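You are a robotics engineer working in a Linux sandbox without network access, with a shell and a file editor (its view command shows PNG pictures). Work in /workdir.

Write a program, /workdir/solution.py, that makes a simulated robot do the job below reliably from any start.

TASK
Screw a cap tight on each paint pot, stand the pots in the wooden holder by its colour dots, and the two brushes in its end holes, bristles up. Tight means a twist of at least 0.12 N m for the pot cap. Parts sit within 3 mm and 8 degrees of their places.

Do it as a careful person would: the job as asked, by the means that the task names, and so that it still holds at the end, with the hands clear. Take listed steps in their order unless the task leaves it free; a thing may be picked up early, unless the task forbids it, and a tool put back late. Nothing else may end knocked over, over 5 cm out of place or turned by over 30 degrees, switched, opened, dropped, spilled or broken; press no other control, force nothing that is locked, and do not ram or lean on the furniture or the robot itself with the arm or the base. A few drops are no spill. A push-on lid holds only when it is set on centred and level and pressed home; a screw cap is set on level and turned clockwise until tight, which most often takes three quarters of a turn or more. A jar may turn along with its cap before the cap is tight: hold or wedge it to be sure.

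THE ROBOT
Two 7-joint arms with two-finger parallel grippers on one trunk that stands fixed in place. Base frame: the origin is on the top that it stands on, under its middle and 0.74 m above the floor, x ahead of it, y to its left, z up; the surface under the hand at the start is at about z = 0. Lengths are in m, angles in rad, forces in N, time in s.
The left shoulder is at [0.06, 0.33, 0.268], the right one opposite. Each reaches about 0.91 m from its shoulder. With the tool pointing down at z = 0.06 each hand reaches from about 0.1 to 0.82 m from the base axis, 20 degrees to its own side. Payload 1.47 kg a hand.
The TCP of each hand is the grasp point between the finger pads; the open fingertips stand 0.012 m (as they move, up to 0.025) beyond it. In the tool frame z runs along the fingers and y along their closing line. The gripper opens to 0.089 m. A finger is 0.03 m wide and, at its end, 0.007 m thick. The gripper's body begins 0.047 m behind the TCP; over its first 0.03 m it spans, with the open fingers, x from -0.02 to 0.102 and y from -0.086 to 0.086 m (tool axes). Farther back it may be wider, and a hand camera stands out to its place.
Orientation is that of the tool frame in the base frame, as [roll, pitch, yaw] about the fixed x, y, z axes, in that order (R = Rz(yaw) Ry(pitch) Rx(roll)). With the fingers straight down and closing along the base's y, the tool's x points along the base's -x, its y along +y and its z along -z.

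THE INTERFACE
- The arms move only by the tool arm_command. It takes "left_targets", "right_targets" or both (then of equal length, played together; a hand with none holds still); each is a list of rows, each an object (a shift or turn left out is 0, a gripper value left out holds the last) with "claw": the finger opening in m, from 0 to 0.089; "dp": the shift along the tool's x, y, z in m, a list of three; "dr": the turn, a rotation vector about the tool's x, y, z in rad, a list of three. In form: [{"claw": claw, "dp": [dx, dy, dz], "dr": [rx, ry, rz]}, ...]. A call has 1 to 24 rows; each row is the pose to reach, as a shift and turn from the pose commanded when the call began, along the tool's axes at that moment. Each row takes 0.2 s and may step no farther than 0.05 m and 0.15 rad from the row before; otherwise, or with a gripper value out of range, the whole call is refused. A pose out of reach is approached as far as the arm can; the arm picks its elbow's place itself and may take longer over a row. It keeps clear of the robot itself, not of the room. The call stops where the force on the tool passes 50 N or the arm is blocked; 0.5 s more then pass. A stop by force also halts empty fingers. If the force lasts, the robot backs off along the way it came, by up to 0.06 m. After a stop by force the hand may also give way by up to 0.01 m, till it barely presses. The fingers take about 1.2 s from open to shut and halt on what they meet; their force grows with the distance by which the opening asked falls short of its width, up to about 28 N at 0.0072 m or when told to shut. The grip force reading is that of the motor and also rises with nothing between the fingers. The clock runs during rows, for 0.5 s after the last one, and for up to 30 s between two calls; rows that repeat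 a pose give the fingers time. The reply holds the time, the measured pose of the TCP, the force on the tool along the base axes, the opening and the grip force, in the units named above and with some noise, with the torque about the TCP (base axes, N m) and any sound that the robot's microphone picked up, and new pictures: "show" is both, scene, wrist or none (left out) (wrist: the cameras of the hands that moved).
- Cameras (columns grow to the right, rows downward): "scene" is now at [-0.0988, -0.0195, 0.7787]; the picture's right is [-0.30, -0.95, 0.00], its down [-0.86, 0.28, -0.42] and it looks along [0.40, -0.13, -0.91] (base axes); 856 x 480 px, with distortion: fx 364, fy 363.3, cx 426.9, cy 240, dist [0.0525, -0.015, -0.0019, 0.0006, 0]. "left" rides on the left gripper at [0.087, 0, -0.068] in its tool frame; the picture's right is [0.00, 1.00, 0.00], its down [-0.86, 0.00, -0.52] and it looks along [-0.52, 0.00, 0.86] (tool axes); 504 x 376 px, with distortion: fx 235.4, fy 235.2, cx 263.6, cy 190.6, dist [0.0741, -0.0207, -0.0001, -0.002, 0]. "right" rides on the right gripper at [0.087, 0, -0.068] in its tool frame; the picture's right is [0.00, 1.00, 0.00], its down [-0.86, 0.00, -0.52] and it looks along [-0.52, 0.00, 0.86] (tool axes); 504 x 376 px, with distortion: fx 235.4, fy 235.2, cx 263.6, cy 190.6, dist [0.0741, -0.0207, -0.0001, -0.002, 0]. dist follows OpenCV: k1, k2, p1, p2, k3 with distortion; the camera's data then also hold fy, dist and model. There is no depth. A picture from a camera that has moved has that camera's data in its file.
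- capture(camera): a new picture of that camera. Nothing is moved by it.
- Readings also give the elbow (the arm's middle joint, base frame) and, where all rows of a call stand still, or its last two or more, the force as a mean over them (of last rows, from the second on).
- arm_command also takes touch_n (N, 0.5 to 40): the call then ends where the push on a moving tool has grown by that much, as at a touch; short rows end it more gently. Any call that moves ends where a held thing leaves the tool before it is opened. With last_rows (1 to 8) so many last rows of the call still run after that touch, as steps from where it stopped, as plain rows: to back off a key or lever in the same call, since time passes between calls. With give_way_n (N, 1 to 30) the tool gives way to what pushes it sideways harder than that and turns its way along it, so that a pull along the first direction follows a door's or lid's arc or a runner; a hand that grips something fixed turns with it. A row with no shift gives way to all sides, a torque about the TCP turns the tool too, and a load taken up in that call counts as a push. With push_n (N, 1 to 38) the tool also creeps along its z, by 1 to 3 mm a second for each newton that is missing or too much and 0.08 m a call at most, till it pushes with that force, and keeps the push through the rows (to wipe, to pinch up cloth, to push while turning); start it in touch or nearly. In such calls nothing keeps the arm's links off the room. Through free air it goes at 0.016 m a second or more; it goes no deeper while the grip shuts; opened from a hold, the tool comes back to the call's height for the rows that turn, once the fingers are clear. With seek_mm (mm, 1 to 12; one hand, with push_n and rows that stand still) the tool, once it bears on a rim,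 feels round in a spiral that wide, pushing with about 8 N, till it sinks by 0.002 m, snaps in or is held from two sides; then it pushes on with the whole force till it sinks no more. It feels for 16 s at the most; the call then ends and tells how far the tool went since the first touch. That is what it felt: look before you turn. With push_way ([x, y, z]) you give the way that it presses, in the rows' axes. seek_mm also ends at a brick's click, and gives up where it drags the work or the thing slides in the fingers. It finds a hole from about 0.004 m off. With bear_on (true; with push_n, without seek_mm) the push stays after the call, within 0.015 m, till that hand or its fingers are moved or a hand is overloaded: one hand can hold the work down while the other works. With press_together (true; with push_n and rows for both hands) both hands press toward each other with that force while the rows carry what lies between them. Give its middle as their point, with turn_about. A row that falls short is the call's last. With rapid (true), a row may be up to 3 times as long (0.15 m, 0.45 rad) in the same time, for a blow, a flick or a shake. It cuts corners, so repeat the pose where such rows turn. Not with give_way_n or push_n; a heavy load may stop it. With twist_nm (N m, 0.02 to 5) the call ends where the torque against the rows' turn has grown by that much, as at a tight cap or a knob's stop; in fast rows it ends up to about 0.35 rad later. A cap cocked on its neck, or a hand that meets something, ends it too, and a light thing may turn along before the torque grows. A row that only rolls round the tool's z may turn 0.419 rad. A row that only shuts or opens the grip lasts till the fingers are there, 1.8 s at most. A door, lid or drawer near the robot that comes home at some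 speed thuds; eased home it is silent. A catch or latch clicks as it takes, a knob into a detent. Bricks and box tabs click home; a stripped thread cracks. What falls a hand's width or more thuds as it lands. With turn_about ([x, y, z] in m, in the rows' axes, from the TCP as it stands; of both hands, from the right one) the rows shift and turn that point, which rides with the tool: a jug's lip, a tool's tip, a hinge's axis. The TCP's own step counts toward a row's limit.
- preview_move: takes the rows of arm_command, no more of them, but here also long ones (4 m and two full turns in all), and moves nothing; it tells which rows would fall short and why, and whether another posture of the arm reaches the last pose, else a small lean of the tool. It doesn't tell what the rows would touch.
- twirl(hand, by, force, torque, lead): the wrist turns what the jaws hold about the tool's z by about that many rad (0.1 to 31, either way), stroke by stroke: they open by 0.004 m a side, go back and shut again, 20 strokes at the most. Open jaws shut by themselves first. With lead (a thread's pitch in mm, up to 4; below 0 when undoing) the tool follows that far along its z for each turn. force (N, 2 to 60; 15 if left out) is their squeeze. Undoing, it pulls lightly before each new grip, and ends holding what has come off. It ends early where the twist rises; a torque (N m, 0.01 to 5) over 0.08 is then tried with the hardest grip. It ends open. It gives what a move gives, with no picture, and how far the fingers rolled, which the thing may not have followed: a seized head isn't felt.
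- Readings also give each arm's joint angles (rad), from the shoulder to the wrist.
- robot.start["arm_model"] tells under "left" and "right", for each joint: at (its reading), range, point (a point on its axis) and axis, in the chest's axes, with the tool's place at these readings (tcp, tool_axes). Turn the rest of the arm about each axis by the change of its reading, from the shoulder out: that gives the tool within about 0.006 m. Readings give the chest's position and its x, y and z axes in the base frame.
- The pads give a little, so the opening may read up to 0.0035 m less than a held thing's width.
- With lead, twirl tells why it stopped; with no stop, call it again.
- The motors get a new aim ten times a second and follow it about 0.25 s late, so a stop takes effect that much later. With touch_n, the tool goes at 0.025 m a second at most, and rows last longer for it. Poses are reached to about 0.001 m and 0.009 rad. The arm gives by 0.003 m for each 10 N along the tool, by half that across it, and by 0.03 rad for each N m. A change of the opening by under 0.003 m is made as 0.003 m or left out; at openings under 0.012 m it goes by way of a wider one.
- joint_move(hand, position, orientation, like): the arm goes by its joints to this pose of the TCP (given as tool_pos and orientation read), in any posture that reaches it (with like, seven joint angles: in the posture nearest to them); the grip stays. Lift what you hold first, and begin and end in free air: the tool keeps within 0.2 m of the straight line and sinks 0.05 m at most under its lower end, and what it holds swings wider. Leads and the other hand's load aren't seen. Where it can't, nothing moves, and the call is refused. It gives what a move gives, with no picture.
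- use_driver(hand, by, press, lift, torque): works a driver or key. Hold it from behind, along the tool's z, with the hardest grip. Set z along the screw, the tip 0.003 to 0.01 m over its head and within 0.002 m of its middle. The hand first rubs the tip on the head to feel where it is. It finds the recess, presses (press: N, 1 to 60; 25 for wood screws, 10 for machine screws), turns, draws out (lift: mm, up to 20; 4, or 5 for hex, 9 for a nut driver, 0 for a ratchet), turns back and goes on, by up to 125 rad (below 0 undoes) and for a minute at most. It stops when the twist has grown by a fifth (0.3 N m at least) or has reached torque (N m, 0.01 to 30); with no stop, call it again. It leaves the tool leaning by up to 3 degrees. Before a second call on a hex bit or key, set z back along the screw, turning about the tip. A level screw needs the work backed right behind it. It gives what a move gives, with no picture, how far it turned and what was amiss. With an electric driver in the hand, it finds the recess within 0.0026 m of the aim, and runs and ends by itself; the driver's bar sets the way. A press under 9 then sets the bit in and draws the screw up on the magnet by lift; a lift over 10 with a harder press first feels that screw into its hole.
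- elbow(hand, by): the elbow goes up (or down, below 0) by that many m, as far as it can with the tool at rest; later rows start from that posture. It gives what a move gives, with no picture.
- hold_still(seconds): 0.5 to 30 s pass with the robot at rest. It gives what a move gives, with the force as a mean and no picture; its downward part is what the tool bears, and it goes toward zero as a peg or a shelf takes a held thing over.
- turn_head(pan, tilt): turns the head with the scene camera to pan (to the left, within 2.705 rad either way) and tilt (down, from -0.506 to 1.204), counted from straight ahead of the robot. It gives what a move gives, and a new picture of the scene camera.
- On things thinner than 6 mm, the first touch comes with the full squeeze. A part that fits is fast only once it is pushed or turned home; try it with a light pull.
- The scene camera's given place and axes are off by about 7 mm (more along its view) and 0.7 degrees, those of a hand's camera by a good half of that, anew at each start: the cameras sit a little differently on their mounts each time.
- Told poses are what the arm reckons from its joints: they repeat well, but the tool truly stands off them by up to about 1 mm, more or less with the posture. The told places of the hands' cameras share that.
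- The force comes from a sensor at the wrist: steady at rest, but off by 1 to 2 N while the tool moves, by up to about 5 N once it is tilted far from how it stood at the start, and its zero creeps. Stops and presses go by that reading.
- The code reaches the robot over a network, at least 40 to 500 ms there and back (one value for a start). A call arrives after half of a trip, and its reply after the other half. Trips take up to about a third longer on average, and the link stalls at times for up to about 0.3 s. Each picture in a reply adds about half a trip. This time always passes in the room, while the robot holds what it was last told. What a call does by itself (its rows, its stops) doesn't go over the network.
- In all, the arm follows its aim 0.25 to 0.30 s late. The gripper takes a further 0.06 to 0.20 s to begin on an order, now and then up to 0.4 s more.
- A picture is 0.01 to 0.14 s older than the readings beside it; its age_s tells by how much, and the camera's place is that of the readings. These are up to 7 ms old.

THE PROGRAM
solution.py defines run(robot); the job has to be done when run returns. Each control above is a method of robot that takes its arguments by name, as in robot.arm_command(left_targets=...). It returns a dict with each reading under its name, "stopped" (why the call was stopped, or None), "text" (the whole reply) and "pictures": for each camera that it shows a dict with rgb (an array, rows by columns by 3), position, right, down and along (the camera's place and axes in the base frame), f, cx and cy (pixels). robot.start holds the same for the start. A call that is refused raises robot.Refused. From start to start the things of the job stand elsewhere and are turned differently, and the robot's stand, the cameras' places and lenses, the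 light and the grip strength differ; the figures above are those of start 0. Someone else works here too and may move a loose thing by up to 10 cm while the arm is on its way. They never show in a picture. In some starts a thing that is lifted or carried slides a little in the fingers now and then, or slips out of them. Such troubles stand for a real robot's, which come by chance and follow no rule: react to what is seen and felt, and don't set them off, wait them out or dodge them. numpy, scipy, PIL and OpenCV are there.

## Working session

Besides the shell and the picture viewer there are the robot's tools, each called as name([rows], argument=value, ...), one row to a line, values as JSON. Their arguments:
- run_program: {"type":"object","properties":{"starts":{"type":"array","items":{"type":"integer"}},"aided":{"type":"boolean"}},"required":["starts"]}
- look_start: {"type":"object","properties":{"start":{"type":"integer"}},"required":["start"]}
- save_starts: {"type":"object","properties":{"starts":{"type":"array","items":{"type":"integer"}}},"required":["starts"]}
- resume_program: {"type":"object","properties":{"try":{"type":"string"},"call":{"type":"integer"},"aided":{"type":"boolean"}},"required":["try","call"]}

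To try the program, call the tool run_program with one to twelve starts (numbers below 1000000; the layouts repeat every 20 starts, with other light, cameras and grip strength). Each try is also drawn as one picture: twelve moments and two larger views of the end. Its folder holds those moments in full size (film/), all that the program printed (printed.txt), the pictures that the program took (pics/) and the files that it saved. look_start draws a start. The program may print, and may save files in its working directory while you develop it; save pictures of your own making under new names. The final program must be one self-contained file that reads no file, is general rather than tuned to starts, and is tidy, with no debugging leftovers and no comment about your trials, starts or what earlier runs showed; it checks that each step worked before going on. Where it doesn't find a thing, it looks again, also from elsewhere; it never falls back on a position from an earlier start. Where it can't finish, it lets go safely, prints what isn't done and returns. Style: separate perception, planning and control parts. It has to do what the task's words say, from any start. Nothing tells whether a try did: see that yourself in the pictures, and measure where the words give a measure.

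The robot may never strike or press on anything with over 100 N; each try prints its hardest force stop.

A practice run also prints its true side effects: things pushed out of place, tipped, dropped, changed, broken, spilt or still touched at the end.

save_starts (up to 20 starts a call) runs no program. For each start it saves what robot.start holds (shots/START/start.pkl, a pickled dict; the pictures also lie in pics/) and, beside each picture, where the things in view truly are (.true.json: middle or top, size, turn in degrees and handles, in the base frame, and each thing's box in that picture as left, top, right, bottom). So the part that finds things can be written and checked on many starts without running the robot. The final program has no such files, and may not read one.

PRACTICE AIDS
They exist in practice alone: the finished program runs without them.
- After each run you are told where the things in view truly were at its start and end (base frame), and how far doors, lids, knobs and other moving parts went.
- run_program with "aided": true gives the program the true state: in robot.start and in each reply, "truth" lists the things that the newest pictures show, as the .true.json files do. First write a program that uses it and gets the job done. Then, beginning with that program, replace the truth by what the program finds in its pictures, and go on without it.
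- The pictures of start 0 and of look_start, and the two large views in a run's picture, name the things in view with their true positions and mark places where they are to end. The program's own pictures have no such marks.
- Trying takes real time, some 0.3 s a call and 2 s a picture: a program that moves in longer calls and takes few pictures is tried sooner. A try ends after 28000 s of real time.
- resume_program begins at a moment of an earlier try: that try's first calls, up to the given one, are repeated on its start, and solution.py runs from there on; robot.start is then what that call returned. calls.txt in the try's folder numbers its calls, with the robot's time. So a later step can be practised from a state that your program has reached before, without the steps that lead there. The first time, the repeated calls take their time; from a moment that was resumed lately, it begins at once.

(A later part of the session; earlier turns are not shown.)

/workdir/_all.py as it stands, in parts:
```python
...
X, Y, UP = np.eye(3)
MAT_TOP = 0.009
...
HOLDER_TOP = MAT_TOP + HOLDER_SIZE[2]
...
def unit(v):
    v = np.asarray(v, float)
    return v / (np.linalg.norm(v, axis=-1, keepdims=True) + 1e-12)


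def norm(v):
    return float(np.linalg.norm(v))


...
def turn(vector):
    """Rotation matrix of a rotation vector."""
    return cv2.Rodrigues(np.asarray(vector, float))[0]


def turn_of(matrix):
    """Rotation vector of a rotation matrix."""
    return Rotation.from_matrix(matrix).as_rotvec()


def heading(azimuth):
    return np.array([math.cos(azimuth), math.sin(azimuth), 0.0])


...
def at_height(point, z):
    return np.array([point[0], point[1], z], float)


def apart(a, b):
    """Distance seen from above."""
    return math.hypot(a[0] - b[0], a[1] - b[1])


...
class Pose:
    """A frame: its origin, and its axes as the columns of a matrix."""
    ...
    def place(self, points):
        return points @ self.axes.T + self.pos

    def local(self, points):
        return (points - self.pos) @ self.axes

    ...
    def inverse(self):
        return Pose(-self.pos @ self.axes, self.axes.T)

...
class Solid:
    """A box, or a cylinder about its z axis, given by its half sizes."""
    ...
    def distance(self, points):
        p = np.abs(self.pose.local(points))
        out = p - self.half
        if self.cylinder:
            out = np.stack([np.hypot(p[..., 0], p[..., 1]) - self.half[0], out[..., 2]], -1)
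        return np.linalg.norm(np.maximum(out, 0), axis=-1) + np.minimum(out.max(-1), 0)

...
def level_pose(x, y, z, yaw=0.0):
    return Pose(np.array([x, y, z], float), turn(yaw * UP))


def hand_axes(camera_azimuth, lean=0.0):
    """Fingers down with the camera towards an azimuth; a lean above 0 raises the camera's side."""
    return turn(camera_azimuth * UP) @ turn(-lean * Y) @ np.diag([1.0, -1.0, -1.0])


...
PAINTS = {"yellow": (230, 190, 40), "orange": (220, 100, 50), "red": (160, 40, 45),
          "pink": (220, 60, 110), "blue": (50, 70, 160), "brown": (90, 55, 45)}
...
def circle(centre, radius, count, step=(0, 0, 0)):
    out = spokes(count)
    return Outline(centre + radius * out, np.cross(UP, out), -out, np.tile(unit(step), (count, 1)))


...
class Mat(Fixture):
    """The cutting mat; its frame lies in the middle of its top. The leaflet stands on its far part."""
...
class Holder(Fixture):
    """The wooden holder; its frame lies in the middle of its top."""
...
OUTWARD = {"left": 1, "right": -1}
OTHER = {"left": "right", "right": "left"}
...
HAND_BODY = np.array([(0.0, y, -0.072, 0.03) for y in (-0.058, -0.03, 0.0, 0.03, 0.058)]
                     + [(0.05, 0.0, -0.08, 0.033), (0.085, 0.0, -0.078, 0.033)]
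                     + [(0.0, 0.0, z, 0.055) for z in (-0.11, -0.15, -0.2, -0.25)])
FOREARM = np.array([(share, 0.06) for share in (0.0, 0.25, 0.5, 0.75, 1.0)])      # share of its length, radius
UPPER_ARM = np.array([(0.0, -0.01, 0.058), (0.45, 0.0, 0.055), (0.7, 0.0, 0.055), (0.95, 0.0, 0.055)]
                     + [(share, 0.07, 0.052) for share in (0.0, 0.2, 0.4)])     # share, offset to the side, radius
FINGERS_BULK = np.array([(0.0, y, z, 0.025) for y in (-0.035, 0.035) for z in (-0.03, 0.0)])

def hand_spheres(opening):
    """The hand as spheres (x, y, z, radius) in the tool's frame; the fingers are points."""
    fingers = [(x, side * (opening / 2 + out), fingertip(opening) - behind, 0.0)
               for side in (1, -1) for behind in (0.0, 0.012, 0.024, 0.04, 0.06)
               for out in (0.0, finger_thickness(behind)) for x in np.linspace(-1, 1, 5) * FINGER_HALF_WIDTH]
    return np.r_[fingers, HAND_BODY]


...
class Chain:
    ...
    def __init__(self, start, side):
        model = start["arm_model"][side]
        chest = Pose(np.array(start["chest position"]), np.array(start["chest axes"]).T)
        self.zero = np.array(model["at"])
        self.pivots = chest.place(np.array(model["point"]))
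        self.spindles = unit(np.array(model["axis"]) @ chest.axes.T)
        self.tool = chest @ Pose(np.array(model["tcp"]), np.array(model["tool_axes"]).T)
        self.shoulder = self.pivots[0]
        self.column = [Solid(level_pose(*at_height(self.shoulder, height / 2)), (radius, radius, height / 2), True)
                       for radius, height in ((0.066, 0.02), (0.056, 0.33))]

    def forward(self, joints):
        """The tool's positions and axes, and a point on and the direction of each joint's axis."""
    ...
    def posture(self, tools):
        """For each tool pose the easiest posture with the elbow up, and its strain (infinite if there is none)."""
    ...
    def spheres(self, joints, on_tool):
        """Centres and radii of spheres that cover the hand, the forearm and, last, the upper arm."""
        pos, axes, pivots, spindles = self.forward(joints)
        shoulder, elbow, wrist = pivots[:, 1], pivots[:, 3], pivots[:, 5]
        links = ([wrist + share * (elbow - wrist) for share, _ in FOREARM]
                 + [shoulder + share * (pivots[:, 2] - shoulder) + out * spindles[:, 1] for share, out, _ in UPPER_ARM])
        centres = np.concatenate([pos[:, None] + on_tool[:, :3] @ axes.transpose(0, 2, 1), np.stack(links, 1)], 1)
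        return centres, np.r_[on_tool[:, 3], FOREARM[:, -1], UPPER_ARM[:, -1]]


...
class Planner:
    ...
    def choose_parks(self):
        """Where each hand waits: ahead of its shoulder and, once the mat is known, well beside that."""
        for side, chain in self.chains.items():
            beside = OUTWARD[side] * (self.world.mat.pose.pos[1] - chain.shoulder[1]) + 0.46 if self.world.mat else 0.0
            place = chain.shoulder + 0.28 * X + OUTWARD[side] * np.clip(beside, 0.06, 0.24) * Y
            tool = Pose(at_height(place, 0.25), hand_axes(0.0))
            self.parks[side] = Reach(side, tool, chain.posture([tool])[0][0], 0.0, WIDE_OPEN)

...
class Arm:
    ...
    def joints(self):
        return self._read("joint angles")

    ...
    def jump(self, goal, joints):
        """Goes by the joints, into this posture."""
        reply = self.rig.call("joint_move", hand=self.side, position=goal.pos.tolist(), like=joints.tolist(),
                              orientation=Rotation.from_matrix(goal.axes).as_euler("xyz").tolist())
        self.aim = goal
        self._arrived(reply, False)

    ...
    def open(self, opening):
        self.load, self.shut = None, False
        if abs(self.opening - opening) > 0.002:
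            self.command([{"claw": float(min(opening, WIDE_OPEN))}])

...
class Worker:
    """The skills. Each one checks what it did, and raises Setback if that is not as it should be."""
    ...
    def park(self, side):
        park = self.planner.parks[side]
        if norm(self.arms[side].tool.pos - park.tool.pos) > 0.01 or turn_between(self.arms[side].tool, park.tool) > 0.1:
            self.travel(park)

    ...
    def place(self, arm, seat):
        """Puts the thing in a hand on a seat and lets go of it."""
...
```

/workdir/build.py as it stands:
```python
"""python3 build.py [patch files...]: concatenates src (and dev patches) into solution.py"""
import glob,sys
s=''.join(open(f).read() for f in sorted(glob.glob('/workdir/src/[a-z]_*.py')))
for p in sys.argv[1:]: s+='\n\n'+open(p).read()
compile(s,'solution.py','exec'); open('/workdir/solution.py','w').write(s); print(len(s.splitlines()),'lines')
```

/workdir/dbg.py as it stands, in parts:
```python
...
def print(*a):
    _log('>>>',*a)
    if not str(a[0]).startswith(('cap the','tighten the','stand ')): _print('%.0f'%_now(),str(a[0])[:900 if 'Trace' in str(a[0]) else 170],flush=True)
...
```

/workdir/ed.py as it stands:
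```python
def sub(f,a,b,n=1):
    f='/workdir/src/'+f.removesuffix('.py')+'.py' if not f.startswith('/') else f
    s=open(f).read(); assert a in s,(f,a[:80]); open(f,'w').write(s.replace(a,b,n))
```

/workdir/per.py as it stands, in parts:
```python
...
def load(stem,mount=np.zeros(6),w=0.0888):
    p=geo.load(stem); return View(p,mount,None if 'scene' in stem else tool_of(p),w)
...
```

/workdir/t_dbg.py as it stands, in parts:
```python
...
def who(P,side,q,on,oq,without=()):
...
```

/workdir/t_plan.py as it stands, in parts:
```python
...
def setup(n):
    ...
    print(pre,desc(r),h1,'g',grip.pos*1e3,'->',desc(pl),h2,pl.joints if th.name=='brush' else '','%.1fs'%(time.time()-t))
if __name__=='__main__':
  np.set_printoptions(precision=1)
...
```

View /workdir/runs/019_start7/film.png

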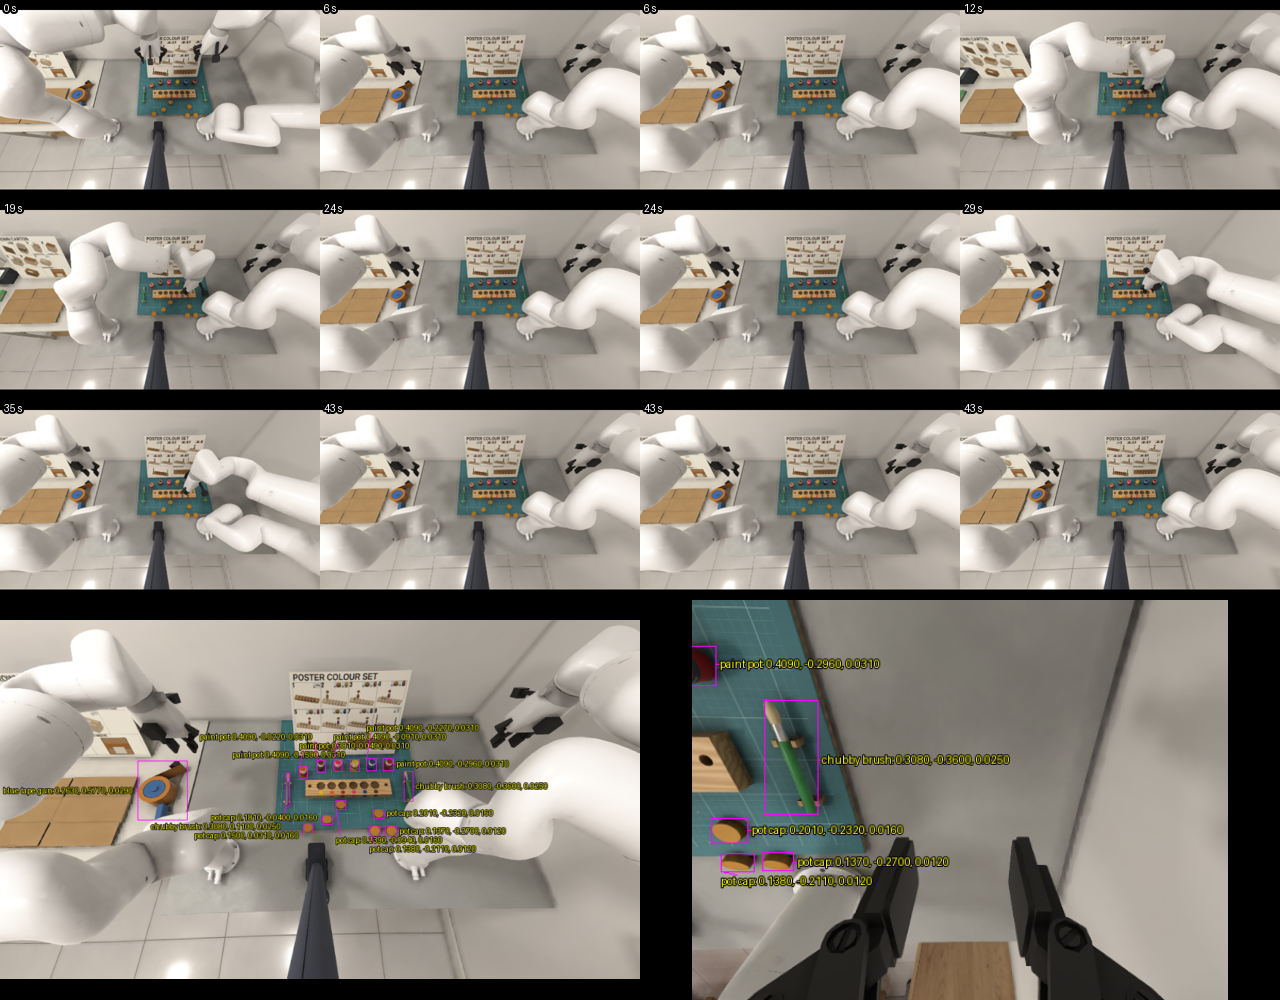

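```bash
cd /workdir && cat > p_prev.py <<'E'
import re,pickle
def run(robot):
    w=Worker(robot); W=w.world; P=w.planner
    H=np.array([0.307,-0.125])
    W.mat=Mat(level_pose(H[0]+0.105,H[1],MAT_TOP),0.064); W.holder=Holder(level_pose(H[0],H[1],HOLDER_TOP),list(PAINTS))
    P.choose_parks()
    for s in w.arms: w.park(s)
    rng=np.random.default_rng(0); D=[]
    targets={'left':[(0.06,-0.33),(0.0,0.0),(0.06,0.33)],'right':[(0.06,-0.33),(0.0,0.0),(0.06,0.33)]}
    for side in w.arms:
        arm=w.arms[side]; arm.open(0.052)
        for tg in targets[side]:
          for az0 in (0.0,2.2,-2.2):
            tg=np.array([*tg[:2],0.0])
            hover=Pose(np.array([0.30,tg[1]*0.55,0.2]),hand_axes(az0))
            q,c=P.chains[side].posture([hover])
            if not np.isfinite(c[0]): continue
            try: arm.jump(hover,q[0])
            except Setback as e: print(e); continue
            for k in range(45):
                a=rng.uniform(0.0,1.1)*(-np.sign(tg[1])) if tg[1] else rng.uniform(-1,1)
                out=heading(a); tilt=rng.uniform(0,0.95) if k%3 else rng.uniform(0,0.3); laz=a+rng.normal()*0.5
                ax=turn(tilt*np.cross(UP,heading(laz)))@hand_axes(az0+rng.uniform(-1.05,1.05))
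                z=rng.uniform(0.025,0.05) if k%4 else rng.uniform(0.05,0.17)
                A=Pose(tg+0.29*out+z*UP,ax); B=Pose(tg+0.03*out+z*UP,ax)
                steps=[arm.aim.inverse()@p for p in (A,B)]
                r=robot.preview_move(**{side+'_targets':[{'dp':s.pos.tolist(),'dr':turn_of(s.axes).tolist()} for s in steps]})
                D.append(dict(side=side,tg=tg,A=(A.pos,A.axes),B=B.pos,text=r['text'],q=arm.joints,oq=w.arms[OTHER[side]].joints))
        arm.jump(P.parks[side].tool,P.parks[side].joints)
    pickle.dump(D,open('prev.pkl','wb'))
E
python3 build.py p_prev.py
```

```text
2053 lines
```

run_program(starts=[7], aided=true)

```text
start 7: the program ran to its end; ended at 131 s after 650 calls; force stops 0; side effects: none; picture: runs/020_start7/film.png
truly, at the start (base frame, m): paint pot middle [0.409, -0.159, 0.031], turned -90.0 degrees; paint pot middle [0.381, 0.049, 0.031], turned 127.0 degrees; paint pot middle [0.409, -0.296, 0.031], turned -97.0 degrees; paint pot middle [0.409, -0.091, 0.031], turned -80.0 degrees; paint pot middle [0.409, -0.227, 0.031], turned -103.0 degrees; paint pot middle [0.409, -0.022, 0.031], turned -74.0 degrees; chubby brush middle [0.308, 0.11, 0.025], turned -90.0 degrees; chubby brush middle [0.308, -0.36, 0.025], turned -90.0 degrees; pot cap middle [0.15, 0.031, 0.016], turned -51.0 degrees; pot cap middle [0.181, -0.04, 0.016], turned -166.0 degrees; pot cap middle [0.239, -0.094, 0.016], turned 160.0 degrees; pot cap middle [0.138, -0.211, 0.012], turned 173.0 degrees; pot cap middle [0.201, -0.232, 0.016], turned 134.0 degrees; pot cap middle [0.137, -0.27, 0.012], turned 4.0 degrees; paints leaflet middle [0.571, -0.125, 0.142], turned -90.0 degrees; paint holder middle [0.307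, -0.125, 0.021], turned -90.0 degrees
truly, at the end (base frame, m): paint pot middle [0.409, -0.159, 0.031], turned -90.0 degrees; paint pot middle [0.381, 0.049, 0.031], turned 127.0 degrees; paint pot middle [0.409, -0.296, 0.031], turned -97.0 degrees; paint pot middle [0.409, -0.091, 0.031], turned -80.0 degrees; paint pot middle [0.409, -0.227, 0.031], turned -103.0 degrees; paint pot middle [0.409, -0.022, 0.031], turned -74.0 degrees; chubby brush middle [0.308, 0.11, 0.025], turned -90.0 degrees; chubby brush middle [0.308, -0.36, 0.025], turned -90.0 degrees; pot cap middle [0.15, 0.031, 0.016], turned -51.0 degrees; pot cap middle [0.181, -0.04, 0.016], turned -166.0 degrees; pot cap middle [0.239, -0.094, 0.016], turned 160.0 degrees; pot cap middle [0.138, -0.211, 0.012], turned 173.0 degrees; pot cap middle [0.201, -0.232, 0.016], turned 134.0 degrees; pot cap middle [0.137, -0.27, 0.012], turned 4.0 degrees; blue tape gun middle [0.263, 0.577, 0.029], turned 5.0 degrees
```

```bash
cd /workdir && cat > t_keep.py <<'E'
from t_plan import *
from collections import Counter
D=pickle.load(open('runs/020_start7/prev.pkl','rb'))
S=[]
C=Counter()
for d in D:
    m=re.search(r'fall short: row ([\d, ]+) \(row (\d): ([^;]*); short by ([\d.]+) m and ([\d.]+) rad',d['text'])
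    if not m: C['ok']+=1; continue
    C[(d['side'],float(d['tg'][1]),m[2],re.sub(r'\d|,| \(.*','',m[3]))]+=1
    if m[2]=='2' and 'joint' not in m[3]:
        A=Pose(*d['A']); S.append(dict(side=d['side'],tg=d['tg'],tool=Pose(d['B']+float(m[4])*unit(A.pos-d['B']),A.axes),why=m[3],q=d['q'],oq=d['oq']))
if __name__=='__main__':
  for k,v in sorted(C.items(),key=str): print(k,v)
  w,P,arms=setup(7)
  for tgy in (-0.33,0.33,0.0):
    for s in [s for s in S if 'body' in s['why'] and s['tg'][1]==tgy][:22]:
        t=s['tool']; zs=np.linspace(0,0.3,61); L=t.local(s['tg']+zs[:,None]*UP)
        hs=hand_spheres(0.052); c=t.place(hs[:,:3]); g=np.hypot(*(c-s['tg']).T[:2])-hs[:,3]; i=g.argmin()
        print(s['side'][0],tgy,'z%.0f tilt %.0f r %.0f'%(t.pos[2]*1e3,180-np.degrees(t.tilt),apart(t.pos,s['tg'])*1e3),'axis dist %.0f'%(g.min()*1e3),hs[i]*1e3,'h %.0f'%(c[i,2]*1e3),'dir',np.round(t.axes.T@unit(at_height(s['tg']-t.pos,0)),1))
E
python3 t_keep.py | cut -c1-150
```

```text
ok 3
('left', -0.33, '1', 'the arm is stretched') 6
('left', -0.33, '2', "the arm would meet the robot's body") 41
('left', -0.33, '2', 'the arm would meet the other arm') 43
('left', 0.0, '1', "the arm would meet the robot's body") 1
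('left', 0.0, '1', 'joint   at its end') 1
('left', 0.0, '1', 'joint  at its end') 3
('left', 0.0, '1', 'the arm is stretched') 1
('left', 0.0, '1', 'the arm would meet the other arm') 4
('left', 0.0, '2', "the arm would meet the robot's body") 74
('left', 0.0, '2', 'joint  at its end') 3
('left', 0.0, '2', 'the arm would meet the other arm') 2
('left', 0.33, '2', "the arm would meet the robot's body") 93
('left', 0.33, '2', 'joint   at its end') 7
('left', 0.33, '2', 'joint  at its end') 35
('right', -0.33, '2', "the arm would meet the robot's body") 95
('right', -0.33, '2', 'joint   at its end') 16
('right', -0.33, '2', 'joint  at its end') 24
('right', 0.0, '1', "the arm would meet the robot's body") 3
('right', 0.0, '1', 'joint   at its end') 1
('right', 0.0, '1', 'joint  at its end') 1
('right', 0.0, '1', 'the arm would meet the other arm') 1
('right', 0.0, '2', "the arm would meet the robot's body") 78
('right', 0.0, '2', 'joint   at its end') 1
('right', 0.0, '2', 'joint  at its end') 1
('right', 0.0, '2', 'the arm would meet the other arm') 2
('right', 0.33, '1', 'the arm is stretched') 8
('right', 0.33, '1', 'the arm would meet the other arm') 2
('right', 0.33, '2', "the arm would meet the robot's body") 52
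('right', 0.33, '2', 'the arm would meet the other arm') 28
l -0.33 z48 tilt 33 r 118 axis dist 78 [-15.    33.    22.27   0.  ] h 49 dir [-0.6  0.6  0.5]
l -0.33 z34 tilt 26 r 111 axis dist 77 [-15.   -33.    22.27   0.  ] h 28 dir [-0.8 -0.5  0.4]
l -0.33 z33 tilt 13 r 130 axis dist 62 [  0.  58. -72.  30.] h 116 dir [0.2 1.  0.2]
l -0.33 z26 tilt 25 r 115 axis dist 78 [-15.    33.    22.27   0.  ] h 21 dir [-0.7  0.6  0.4]
l -0.33 z37 tilt 50 r 104 axis dist 71 [-15.   -33.    22.27   0.  ] h 29 dir [-0.7 -0.3  0.7]
l -0.33 z43 tilt 39 r 119 axis dist 79 [ 0.   33.   22.27  0.  ] h 45 dir [-0.   0.8  0.6]
l -0.33 z27 tilt 51 r 95 axis dist 71 [-15.    26.    22.27   0.  ] h 12 dir [-0.7  0.   0.7]
l -0.33 z32 tilt 30 r 110 axis dist 75 [-15.    33.    22.27   0.  ] h 21 dir [-0.8  0.5  0.4]
l -0.33 z99 tilt 32 r 121 axis dist 74 [  0.  58. -72.  30.] h 188 dir [-0.3  0.9  0.4]
l -0.33 z26 tilt 51 r 92 axis dist 70 [-15.    26.    22.27   0.  ] h 24 dir [-0.6  0.   0.8]
l -0.33 z47 tilt 54 r 122 axis dist 83 [-15.    33.    22.27   0.  ] h 61 dir [-0.5  0.5  0.7]
l -0.33 z44 tilt 36 r 100 axis dist 77 [-15.   -26.    22.27   0.  ] h 30 dir [-0.8 -0.1  0.6]
l -0.33 z50 tilt 29 r 126 axis dist 84 [-15.    33.    22.27   0.  ] h 47 dir [-0.4  0.8  0.5]
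l -0.33 z44 tilt 52 r 117 axis dist 84 [-15.    33.    22.27   0.  ] h 59 dir [-0.6  0.3  0.7]
l -0.33 z44 tilt 48 r 107 axis dist 79 [-15.   -26.    22.27   0.  ] h 51 dir [-0.7 -0.2  0.7]
l -0.33 z27 tilt 25 r 109 axis dist 70 [15.   33.   22.27  0.  ] h 22 dir [0.7 0.6 0.4]
l -0.33 z50 tilt 11 r 163 axis dist 63 [ 85.   0. -78.  33.] h 141 dir [0.9 0.3 0.2]
l -0.33 z34 tilt 18 r 119 axis dist 51 [ 85.   0. -78.  33.] h 130 dir [ 0.8 -0.5  0.3]
l -0.33 z50 tilt 29 r 123 axis dist 61 [ 85.   0. -78.  33.] h 146 dir [0.9 0.2 0.4]
l -0.33 z46 tilt 15 r 129 axis dist 58 [ 85.   0. -78.  33.] h 138 dir [0.8 0.5 0.3]
l -0.33 z49 tilt 46 r 111 axis dist 72 [15.   33.   22.27  0.  ] h 60 dir [0.6 0.5 0.7]
l -0.33 z47 tilt 41 r 104 axis dist 68 [ 85.   0. -78.  33.] h 148 dir [0.8 0.2 0.6]
l 0.33 z142 tilt 9 r 102 axis dist 58 [  0. -58. -72.  30.] h 220 dir [-0.8 -0.6  0.2]
l 0.33 z32 tilt 30 r 114 axis dist 77 [-15.   -33.    22.27   0.  ] h 26 dir [-0.7 -0.5  0.5]
l 0.33 z36 tilt 35 r 114 axis dist 79 [-15.   -33.    22.27   0.  ] h 38 dir [-0.7 -0.5  0.6]
l 0.33 z45 tilt 44 r 103 axis dist 77 [-15.    26.    22.27   0.  ] h 28 dir [-0.8  0.1  0.6]
l 0.33 z153 tilt 42 r 88 axis dist 63 [-15.    26.    22.27   0.  ] h 142 dir [-0.8  0.1  0.6]
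l 0.33 z38 tilt 20 r 122 axis dist 62 [  0. -58. -72.  30.] h 126 dir [ 0.1 -0.9  0.3]
l 0.33 z65 tilt 9 r 121 axis dist 63 [  0. -58. -72.  30.] h 142 dir [-0.6 -0.8  0.2]
l 0.33 z43 tilt 12 r 129 axis dist 61 [  0. -58. -72.  30.] h 125 dir [-0.3 -0.9  0.2]
l 0.33 z85 tilt 45 r 109 axis dist 80 [-15.   -26.    22.27   0.  ] h 78 dir [-0.7 -0.2  0.7]
l 0.33 z45 tilt 15 r 127 axis dist 57 [  0. -58. -72.  30.] h 128 dir [-0.3 -0.9  0.2]
l 0.33 z122 tilt 45 r 106 axis dist 85 [-15.   -26.    22.27   0.  ] h 93 dir [-0.9 -0.   0.3]
l 0.33 z100 tilt 10 r 132 axis dist 57 [  0. -58. -72.  30.] h 181 dir [-0.1 -1.   0.2]
l 0.33 z34 tilt 33 r 119 axis dist 84 [-15.   -33.    22.27   0.  ] h 33 dir [-0.7 -0.5  0.5]
l 0.33 z132 tilt 10 r 113 axis dist 74 [   0.    0. -110.   55.] h 240 dir [-0.9  0.3  0.1]
l 0.33 z32 tilt 36 r 95 axis dist 72 [-15.    26.    22.27   0.  ] h 29 dir [-0.8  0.1  0.6]
l 0.33 z162 tilt 13 r 117 axis dist 81 [   0.    0. -110.   55.] h 269 dir [-0.9  0.3  0.2]
l 0.33 z36 tilt 14 r 125 axis dist 58 [  0. -58. -72.  30.] h 119 dir [ 0.2 -1.   0.2]
l 0.33 z47 tilt 46 r 118 axis dist 83 [-15.    33.    22.27   0.  ] h 56 dir [-0.6  0.4  0.7]
l 0.33 z46 tilt 40 r 106 axis dist 84 [-15.   -26.    22.27   0.  ] h 37 dir [-0.8 -0.   0.6]
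l 0.33 z106 tilt 3 r 144 axis dist 57 [  0. -58. -72.  30.] h 178 dir [-0.2 -1.  -0. ]
l 0.33 z49 tilt 19 r 111 axis dist 79 [   0.    0. -110.   55.] h 153 dir [-0.9 -0.3  0.2]
l 0.33 z25 tilt 41 r 123 axis dist 83 [-15.   -33.    22.27   0.  ] h 33 dir [-0.5 -0.6  0.6]
l 0.0 z119 tilt 15 r 48 axis dist 17 [  0.  58. -72.  30.] h 202 dir [-0.8  0.6  0.2]
l 0.0 z47 tilt 51 r 80 axis dist 43 [-15.    33.    22.27   0.  ] h 60 dir [-0.4  0.5  0.8]
l 0.0 z45 tilt 3 r 77 axis dist 27 [   0.    0. -110.   55.] h 155 dir [-0.9  0.5  0. ]
l 0.0 z45 tilt 3 r 71 axis dist 21 [   0.    0. -110.   55.] h 155 dir [-1.   0.2  0. ]
l 0.0 z58 tilt 4 r 68 axis dist 20 [   0.    0. -110.   55.] h 168 dir [-1.   0.1  0.1]
l 0.0 z32 tilt 45 r 95 axis dist 54 [-15.    33.    22.27   0.  ] h 41 dir [-0.4  0.6  0.7]
l 0.0 z41 tilt 10 r 67 axis dist 31 [   0.    0. -110.   55.] h 149 dir [-1.   0.   0.2]
l 0.0 z40 tilt 30 r 75 axis dist 54 [-15.    26.    22.27   0.  ] h 28 dir [-0.9  0.1  0.5]
l 0.0 z123 tilt 17 r 45 axis dist 18 [-15.   -26.    22.27   0.  ] h 108 dir [-0.8 -0.5  0.3]
l 0.0 z46 tilt 10 r 68 axis dist 29 [   0.    0. -110.   55.] h 154 dir [-1.  -0.1  0.1]
l 0.0 z49 tilt 10 r 91 axis dist 31 [  0. -58. -72.  30.] h 130 dir [-0.6 -0.8  0.1]
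l 0.0 z80 tilt 9 r 48 axis dist 7 [   0.    0. -110.   55.] h 189 dir [-1.  -0.1  0.1]
l 0.0 z36 tilt 31 r 90 axis dist 54 [-15.    33.    22.27   0.  ] h 31 dir [-0.7  0.5  0.5]
l 0.0 z37 tilt 11 r 68 axis dist 31 [   0.    0. -110.   55.] h 145 dir [-1.   0.1  0.2]
l 0.0 z68 tilt 42 r 77 axis dist 37 [ 7.5  33.   22.27  0.  ] h 61 dir [0.1 0.9 0.4]
l 0.0 z44 tilt 24 r 72 axis dist 54 [-15.    26.    22.27   0.  ] h 29 dir [-0.9  0.   0.4]
l 0.0 z43 tilt 5 r 83 axis dist 38 [   0.    0. -110.   55.] h 153 dir [-0.9  0.5  0.1]
l 0.0 z47 tilt 15 r 92 axis dist 50 [  0. -58. -72.  30.] h 116 dir [-0.6 -0.8  0.2]
l 0.0 z128 tilt 22 r 44 axis dist 18 [-15.    26.    22.27   0.  ] h 112 dir [-0.8  0.5  0.3]
l 0.0 z39 tilt 15 r 92 axis dist 50 [  0. -58. -72.  30.] h 118 dir [-0.6 -0.7  0.3]
l 0.0 z28 tilt 49 r 94 axis dist 54 [-15.    33.    22.27   0.  ] h 40 dir [-0.5  0.5  0.7]
l 0.0 z26 tilt 29 r 96 axis dist 50 [  0. -58. -72.  30.] h 116 dir [-0.  -0.9  0.5]
```

```bash
cd /workdir && cat > t_keep2.py <<'E'
from t_keep import *
im=np.full((900,1200,3),255,np.uint8)
hs=hand_spheres(0.052); nf=len(hs)-len(HAND_BODY)
for k,tgy in enumerate((-0.33,0.0)):
  o=np.array([100+600*k,700 if k==0 else 450])
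  for r in (56,66,80): cv2.circle(im,tuple(int(v) for v in o),r*4,(200,200,200),1)
  for s in S:
    if 'body' not in s['why'] or abs(s['tg'][1])!=abs(tgy): continue
    t=s['tool']; c=t.place(hs[:,:3])-s['tg']; 
    if s['tg'][1]>0: c[:,1]*=-1
    g=np.hypot(*c.T[:2])-hs[:,3]
    if g[nf:].min()<g[:nf].min()-5e-3: continue
    for p in c[:nf][np.argsort(g[:nf])[:3]]:
        col=(0,0,255) if p[2]<0.02 else (0,160,0) if p[2]<0.045 else (255,0,0) if p[2]<0.09 else (0,0,0)
        cv2.circle(im,(int(o[0]+p[0]*4000),int(o[1]-p[1]*4000)),2,col,-1)
cv2.imwrite('m.png',im)
E
python3 t_keep2.py
```

```text
(no output)
```

View /workdir/m.png

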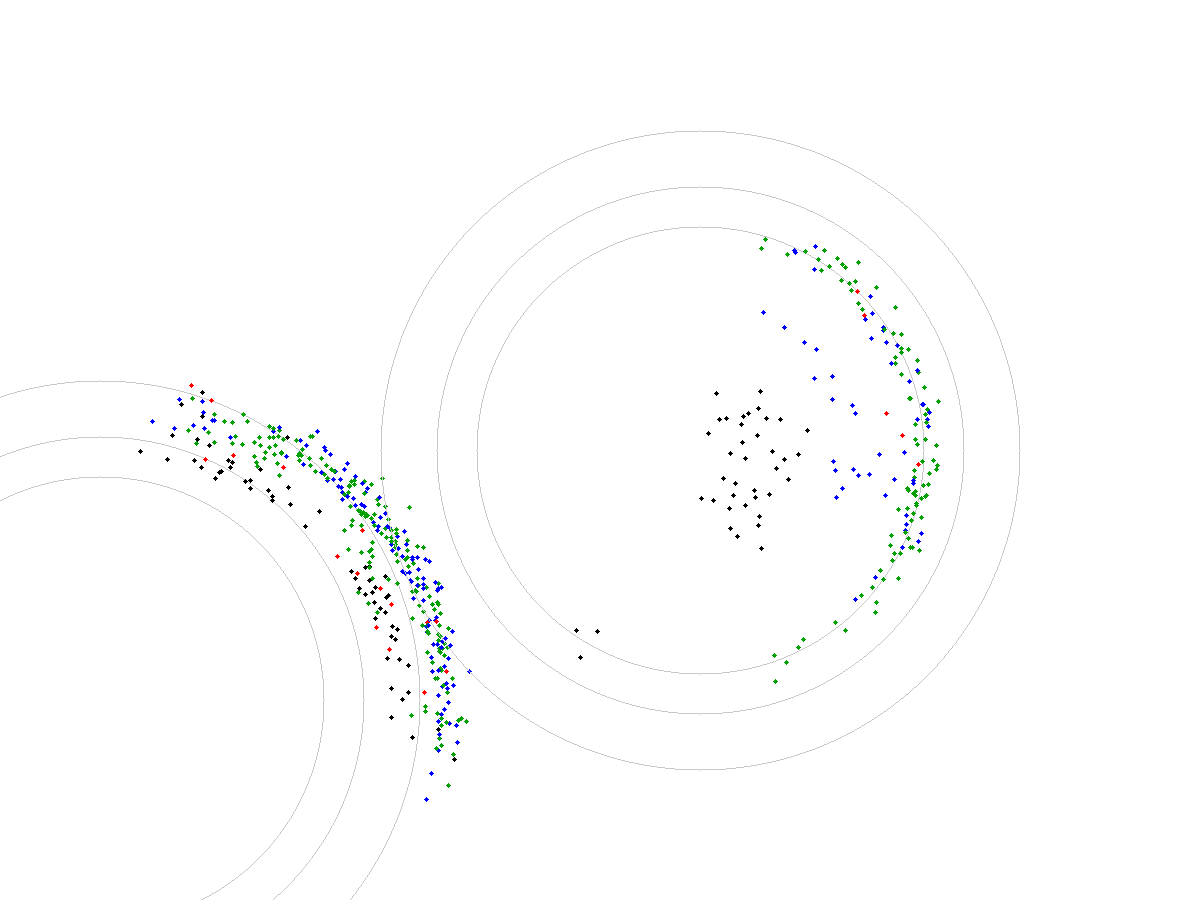

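```bash
cd /workdir && cat > t_keep3.py <<'E'
from t_keep import *
hs=hand_spheres(0.052); nf=len(hs)-len(HAND_BODY)
B=[s for s in S if 'body' in s['why'] and abs(s['tg'][1])>0.1]
C=np.array([s['tool'].place(hs[:,:3])-s['tg'] for s in B])
def gaps(cyl):
    g=np.min([Solid(level_pose(x,0,(lo+hi)/2),(r,r,(hi-lo)/2),True).distance(C) for x,r,lo,hi in cyl],0)-hs[:,3]
    return g.min(1),g.argmin(1)>=nf
def rep(cyl):
    g,body=gaps(cyl); print(cyl,'\n  fingers',body.size-body.sum(),np.percentile(g[~body],[2,10,50,90,98])*1e3,'body',np.percentile(g[body],[2,10,50,90,98])*1e3)
rep([(0,0.066,0,0.02),(0,0.056,0,0.33)])
for x in (0,0.005,0.01):
  for r in (0.07,0.075,0.08):
    rep([(x,r,0,0.09),(0,0.062,0,0.33)])
rep([(0.007,0.071,0,0.11),(0.007,0.078,0.035,0.09),(0,0.064,0,0.33)])
# other arm
w,P,arms=setup(7)
out=[]
for s in S:
    if 'other' not in s['why']: continue
    ch=P.chains[s['side']]; q,c=ch.posture([s['tool']])
    if not np.isfinite(c[0]): continue
    cc,r=ch.spheres(q,hs); (o,),orr=P.chains[OTHER[s['side']]].spheres(s['oq'][None],np.r_[HAND_BODY,FINGERS_BULK])
    d=np.linalg.norm(cc[0][:,None]-o,axis=-1)-r[:,None]-orr; i,j=np.unravel_index(d.argmin(),d.shape); out.append((d.min()*1e3,i-len(hs),j-len(o)))
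out=np.array(sorted(out)); print(np.percentile(out[:,0],[2,10,50,90,98])); print(out.round().astype(int).T)
E
python3 t_keep3.py | cut -c1-250
```

```text
[(0, 0.066, 0, 0.02), (0, 0.056, 0, 0.33)] 
  fingers 123 [ 5.09  9.1  20.3  27.74 29.27] body [-4.84  0.64  6.86 50.29 85.04]
[(0, 0.07, 0, 0.09), (0, 0.062, 0, 0.33)] 
  fingers 134 [-0.23  2.13 10.78 14.71 16.1 ] body [-10.93  -5.56   0.6   44.41  79.88]
[(0, 0.075, 0, 0.09), (0, 0.062, 0, 0.33)] 
  fingers 144 [-5.09 -2.22  6.22 10.01 11.3 ] body [-11.03  -6.19  -0.37  45.49  81.27]
[(0, 0.08, 0, 0.09), (0, 0.062, 0, 0.33)] 
  fingers 158 [-9.97 -7.    1.74  5.73 10.64] body [-11.18  -6.79  -1.15  44.72  85.02]
[(0.005, 0.07, 0, 0.09), (0, 0.062, 0, 0.33)] 
  fingers 140 [-4.01  0.23  7.12 10.12 11.59] body [-10.99  -5.98   0.05  45.14  80.85]
[(0.005, 0.075, 0, 0.09), (0, 0.062, 0, 0.33)] 
  fingers 157 [-8.79 -4.56  2.66  5.82 10.87] body [-11.17  -6.75  -1.15  45.81  86.2 ]
[(0.005, 0.08, 0, 0.09), (0, 0.062, 0, 0.33)] 
  fingers 165 [-13.69  -9.34  -2.17   2.83  10.47] body [-11.41  -8.11  -1.67  42.88  86.09]
[(0.01, 0.07, 0, 0.09), (0, 0.062, 0, 0.33)] 
  fingers 152 [-7.92 -1.87  3.2   5.71 10.67] body [-11.12  -6.65  -0.73  45.57  85.17]
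[(0.01, 0.075, 0, 0.09), (0, 0.062, 0, 0.33)] 
  fingers 165 [-12.83  -6.65  -1.46   3.09  10.47] body [-11.4   -7.77  -1.65  44.65  87.83]
[(0.01, 0.08, 0, 0.09), (0, 0.062, 0, 0.33)] 
  fingers 175 [-17.69 -11.49  -6.19   2.39  10.8 ] body [-12.29 -10.4   -2.59  40.29  88.67]
[(0.007, 0.071, 0, 0.11), (0.007, 0.078, 0.035, 0.09), (0, 0.064, 0, 0.33)] 
  fingers 146 [-7.87 -5.16 -1.26  2.95  8.71] body [-14.81 -12.41  -5.37  35.21  75.72]
[-20.31 -11.49   4.7   38.72  55.63]
[[-24 -21 -20 -18 -16 -12 -12 -12 -10  -6  -6  -3  -2  -1  -1  -1  -1  -1   0   0   0   1   1   1   1   1   2   2   2   2   3   3   3   3   4   5   5   5   5   6   6   6   6   7   8   9   9  13  14
   17  17  20  20  23  30  30  30  30  32  35  35  36  37  38  39  40  40  41  51  54  57  63]
 [ -2   0   0  -1  -1  -1  -7  -1   0  -5  -7  -2  -2  -1  -2  -2  -2  -2  -2  -5  -3  -1  -1  -2  -3  -2  -1  -2  -1  -1  -1  -2  -2  -1  -2   0  -2   0  -3  -3  -5   0  -2  -3  -2  -2  -1  -4  -5
   -5  -4  -3 -11  -1  -2  -2  -2  -2  -2 -11  -2  -2  -2  -2  -2  -1  -2  -2 -11  -2  -4  -4]
 [-23  -3  -3 -23 -23 -23  -3 -23  -3  -3  -3  -3  -3  -3  -3  -3  -3  -3  -3  -3  -3  -3  -3  -3  -3  -3  -3  -3  -3  -3  -3  -3  -3  -2  -3  -3  -3  -3  -3  -3  -3  -3  -3  -7  -2  -3  -3  -3  -7
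   -7  -3  -3  -7  -7  -7  -7  -7  -7  -7  -7  -7  -7  -7  -7  -7  -7  -7  -7  -7  -7  -7  -7]]
```

```bash
cd /workdir && cat > t_keep4.py <<'E'
from t_keep import *
from scipy.optimize import least_squares
hs=hand_spheres(0.052); nf=len(hs)-len(HAND_BODY)
w,P,arms=setup(7)
R=[]
for s in S:
    if 'other' not in s['why'] or s['tg'][1]==0: continue
    o=P.chains[OTHER[s['side']]]; _,_,pv,sp=o.forward(s['oq'][None]); sh=pv[0,1]; up=unit(pv[0,2]-sh); ax=np.c_[sp[0,1],np.cross(up,sp[0,1]),up]
    c=(s['tool'].place(hs[:,:3])-sh)@ax
    g=np.linalg.norm(c,axis=1)-hs[:,3]; i=g.argmin()
    R.append(c); print(s['side'][0],i-len(hs),(c[i]*1e3).round(),round(g.min()*1e3), end=' | ' if len(R)%3 else '\n')
E
python3 t_keep4.py | cut -c1-250
```

```text
l -7 [123.   3. -46.] 101 | l -2 [179.   8. -23.] 126 | l -2 [126. -97. -78.] 122
l -2 [169. -13. -38.] 119 | l -7 [103. -14. -96.] 112 | l -2 [175.  32. -12.] 123
l -2 [155. -67.  -6.] 114 | l -2 [171.  12. -42.] 122 | l -2 [123. -64. -61.] 97
l -4 [173.  19. -68.] 131 | l -2 [171.  22. -21.] 119 | l -2 [165.  46.  -9.] 117
l -3 [156. -34. -55.] 113 | l -2 [154. -51. -47.] 114 | l -2 [165. -28. -36.] 117
l -3 [145. -56. -62.] 112 | l -2 [139. -48. -60.] 104 | l -2 [176.  26. -14.] 123
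l -2 [101. -87. -72.] 97 | l -11 [115. -24. -48.] 97 | l -2 [141. -58. -54.] 107
l -4 [188.  16. -18.] 134 | l -2 [ 118. -101.  -83.] 121 | l -1 [165. -50.   5.] 118
l -7 [ 78. -51. -92.] 101 | l -1 [ 104. -106.  -32.] 97 | l -7 [129.  42. -22.] 107
l -5 [  78.  -32. -113.] 108 | l -2 [ 112. -109.  -74.] 118 | l -5 [127.  52. -13.] 105
l -2 [168.  -6. -45.] 119 | l -2 [165. -33. -45.] 119 | l -2 [167. -25. -35.] 118
l -5 [  64.  -29. -104.] 93 | l -1 [176.  19.  19.] 123 | l -2 [180.  17. -38.] 129
l -2 [166.  39. -33.] 119 | l -5 [140. -22. -43.] 115 | l -2 [172.  -3. -30.] 119
l -5 [106. 104. -32.] 119 | l -2 [165. -45. -48.] 123 | l -5 [154.  -1. -36.] 125
l -2 [178.   6. -33.] 126 | r -3 [-64. -79. -72.] 70 | r -4 [-150.  -64.  -72.] 123
r -2 [ -65.  -88. -108.] 99 | r -4 [-110. -187. -203.] 242 | r -4 [-168.  -63.  -45.] 130
r -2 [-81. -80. -95.] 93 | r -2 [-137.  -45.  -68.] 105 | r -4 [ -89. -154. -214.] 223
r -2 [-67. -86. -99.] 93 | r -2 [-132.  -48.  -69.] 101 | r -2 [-89. -71. -99.] 96
r -2 [ -78.  -76. -101.] 93 | r -11 [ -94.   38. -105.] 115 | r -2 [ -96. -216. -212.] 262
r -11 [-111.  -33.  -62.] 101 | r -2 [ -57.  -98. -106.] 100 | r -2 [-175.  -11.  -22.] 122
r -2 [-115.  -63.  -91.] 105 | r -2 [-135.  -46.  -68.] 103 | r -5 [-80.  -8. -81.] 82
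r -11 [-98.  -1. -63.] 87 | r -11 [ -58.  -93. -254.] 247 | r -11 [ -95.  -45. -225.] 218
r -2 [-94. -75. -89.] 94 | r -5 [ -26.  -67. -236.] 214 | r -5 [-73. -43. -72.] 78
r -2 [-142.  -24.  -76.] 108 | r -5 [ -64.  -70. -230.] 216 | 
```

```bash
cd /workdir && python3 - <<'E'
from ed import sub
sub('f_chain',"""UPPER_ARM = np.array([(0.0, -0.01, 0.058), (0.45, 0.0, 0.055), (0.7, 0.0, 0.055), (0.95, 0.0, 0.055)]
                     + [(share, 0.07, 0.052) for share in (0.0, 0.2, 0.4)])     # share, offset to the side, radius
""","""UPPER_ARM = np.array([(0.0, 0.035, 0.075), (0.2, 0.06, 0.05), (0.4, 0.06, 0.05)]         # share, offset inward, radius
                     + [(share, 0.0, 0.055) for share in (0.45, 0.7, 0.95)])
""")
sub('f_chain',"""        self.column = [Solid(level_pose(*at_height(self.shoulder, height / 2)), (radius, radius, height / 2), True)
                       for radius, height in ((0.066, 0.02), (0.056, 0.33))]
""","""        self.inward = -OUTWARD[side]
        self.column = [Solid(level_pose(*at_height(self.shoulder + ahead * X, top / 2)), (radius, radius, top / 2), True)
                       for ahead, radius, top in ((0.007, 0.075, 0.1), (0.0, 0.06, 0.33))]
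""")
sub('f_chain',"""                 + [shoulder + share * (pivots[:, 2] - shoulder) + out * spindles[:, 1] for share, out, _ in UPPER_ARM])
""","""                 + [shoulder + share * (pivots[:, 2] - shoulder) + offset * self.inward * spindles[:, 1]
                    for share, offset, _ in UPPER_ARM])
""")
E
cat > t_keep5.py <<'E'
from t_keep import *
from t_dbg import who
hs=hand_spheres(0.052)
w,P,arms=setup(7); w.things=[]; w.rests=[]; w.holder.pose=level_pose(5,5,0)
print([P.chains[s].forward(P.parks[s].joints[None])[3][0,1] for s in arms])
from collections import defaultdict
G=defaultdict(list)
for s in S:
    q,c=P.chains[s['side']].posture([s['tool']])
    k=(s['side'],float(s['tg'][1]),s['why'][-9:])
    if not np.isfinite(c[0]): G[k].append(-0.099); continue
    g=P.gaps(s['side'],q,hs,s['oq'])[1][0]; G[k].append(g)
    if g>0.012: print(k,'%.0f'%(g*1e3),s['tool'].pos*1e3,'tilt %.0f'%(180-np.degrees(s['tool'].tilt)),q[0].round(1),who(P,s['side'],q[0],hs,s['oq']))
for k,v in G.items():
    v=np.array(v); f=v[v>-0.099]; print(k,len(v),len(f),np.percentile(f,[10,50,90,100])*1e3 if len(f) else '')
E
python3 t_keep5.py | cut -c1-200
```

```text
[array([-0.21,  0.98,  0.  ]), array([0.65, 0.76, 0.  ])]
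('left', 0.33, "ot's body") 43 [236.61 234.03  45.12] tilt 14 [ 0.4 -0.4  0.   3.   0.1  0.8 -2.9] post/5:182 post/-11:189 post/-5:211
('left', 0.33, "ot's body") 97 [288.78 190.41  29.09] tilt 6 [ 0.6 -0.1  0.   2.9 -0.1  0.5 -2.5] post/-5:164 leaflet/-11:176 post/5:183
('left', 0.33, "ot's body") 66 [229.27 155.65  42.47] tilt 4 [ 0.8 -0.3  0.   3.   0.1  0.5 -2.8] post/-11:122 post/-11:153 post/-11:163
('left', 0.33, "ot's body") 46 [247.29 186.41  38.4 ] tilt 2 [ 0.6 -0.4  0.   3.   0.1  0.5 -2.9] post/-11:149 post/-11:178 post/5:185
('left', 0.33, "ot's body") 108 [295.56 160.86  27.03] tilt 0 [ 0.6 -0.1  0.   2.9 -0.   0.4 -2.4] post/-5:147 leaflet/-46:169 post/-5:173
('left', 0.33, "ot's body") 57 [196.73 178.61  28.47] tilt 19 [ 0.8 -0.2  0.   2.9  0.1  0.8 -2.7] post/-11:114 post/-11:142 post/-11:154
('right', -0.33, "ot's body") 13 [ 170.02 -315.32  118.51] tilt 43 [ 0.4 -0.4  0.   2.8 -0.1  1.5  1.1] post/5:181 leaflet/-5:215 post/5:230
('right', -0.33, "ot's body") 13 [ 173.75 -322.48  124.96] tilt 50 [-0.1 -0.3  0.   2.7  0.1  1.5 -1.5] post/7:174 leaflet/-1:186 post/5:229
('right', -0.33, "ot's body") 36 [ 233.97 -287.85  127.75] tilt 26 [ 0.2 -0.5  0.   2.8 -0.   1.3 -2.9] post/5:180 leaflet/-4:221 post/5:230
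('right', -0.33, "ot's body") 63 [ 250.33 -172.57   41.37] tilt 3 [ 0.7 -0.3  0.   3.   0.   0.5 -2.8] post/-7:145 post/-7:176 post/5:185
('right', -0.33, "ot's body") 43 [ 201.2  -282.42  137.43] tilt 47 [ 0.3 -0.2  0.   2.6 -0.   1.5 -2.9] leaflet/-1:180 post/5:181 post/-7:218
('right', -0.33, "ot's body") 102 [ 239.32 -152.94   32.4 ] tilt 8 [ 0.8 -0.2  0.   2.9  0.   0.6 -2.4] post/-5:107 post/-5:132 post/-5:140
('right', -0.33, "ot's body") 12 [ 174.34 -317.7   129.99] tilt 37 [-0.1 -0.5  0.   2.9  0.1  1.5  1.7] post/7:169 leaflet/-11:228 post/5:229
('right', -0.33, "ot's body") 49 [ 256.23 -242.14   49.4 ] tilt 10 [ 0.4 -0.4  0.   3.   0.1  0.7 -2.9] post/5:181 leaflet/-4:193 post/-5:205
('right', -0.33, "ot's body") 30 [ 158.39 -152.44   42.68] tilt 24 [ 1.3 -0.2  0.   2.9 -0.4  0.8 -2.6] post/-1:30 post/-7:41 post/-7:53
('right', -0.33, "ot's body") 27 [ 207.85 -252.36   55.99] tilt 20 [ 0.4 -0.4  0.   3.   0.1  0.9 -2.9] post/5:182 post/-7:182 post/-7:207
('left', -0.33, 'other arm') 43 42 [-21.04 -10.57  -3.86   4.6 ]
('left', -0.33, "ot's body") 41 41 [-12.18  -2.71   2.31   3.59]
('left', 0.0, "ot's body") 74 72 [-38.98 -25.45  -3.01  -1.98]
('left', 0.0, 'other arm') 2 2 [-6.74 -6.28 -5.82 -5.7 ]
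('left', 0.33, "ot's body") 93 55 [ -6.16   0.96  30.88 108.28]
('right', -0.33, "ot's body") 95 47 [ -3.73   1.28  32.04 102.04]
('right', 0.0, "ot's body") 78 75 [-39.86 -28.    -3.88  -2.1 ]
('right', 0.0, 'other arm') 2 2 [-28.19 -24.2  -20.21 -19.21]
('right', 0.33, 'other arm') 28 26 [-35.07 -16.91  -5.13   4.24]
('right', 0.33, "ot's body") 52 52 [-15.97  -3.03   2.16   4.61]
```

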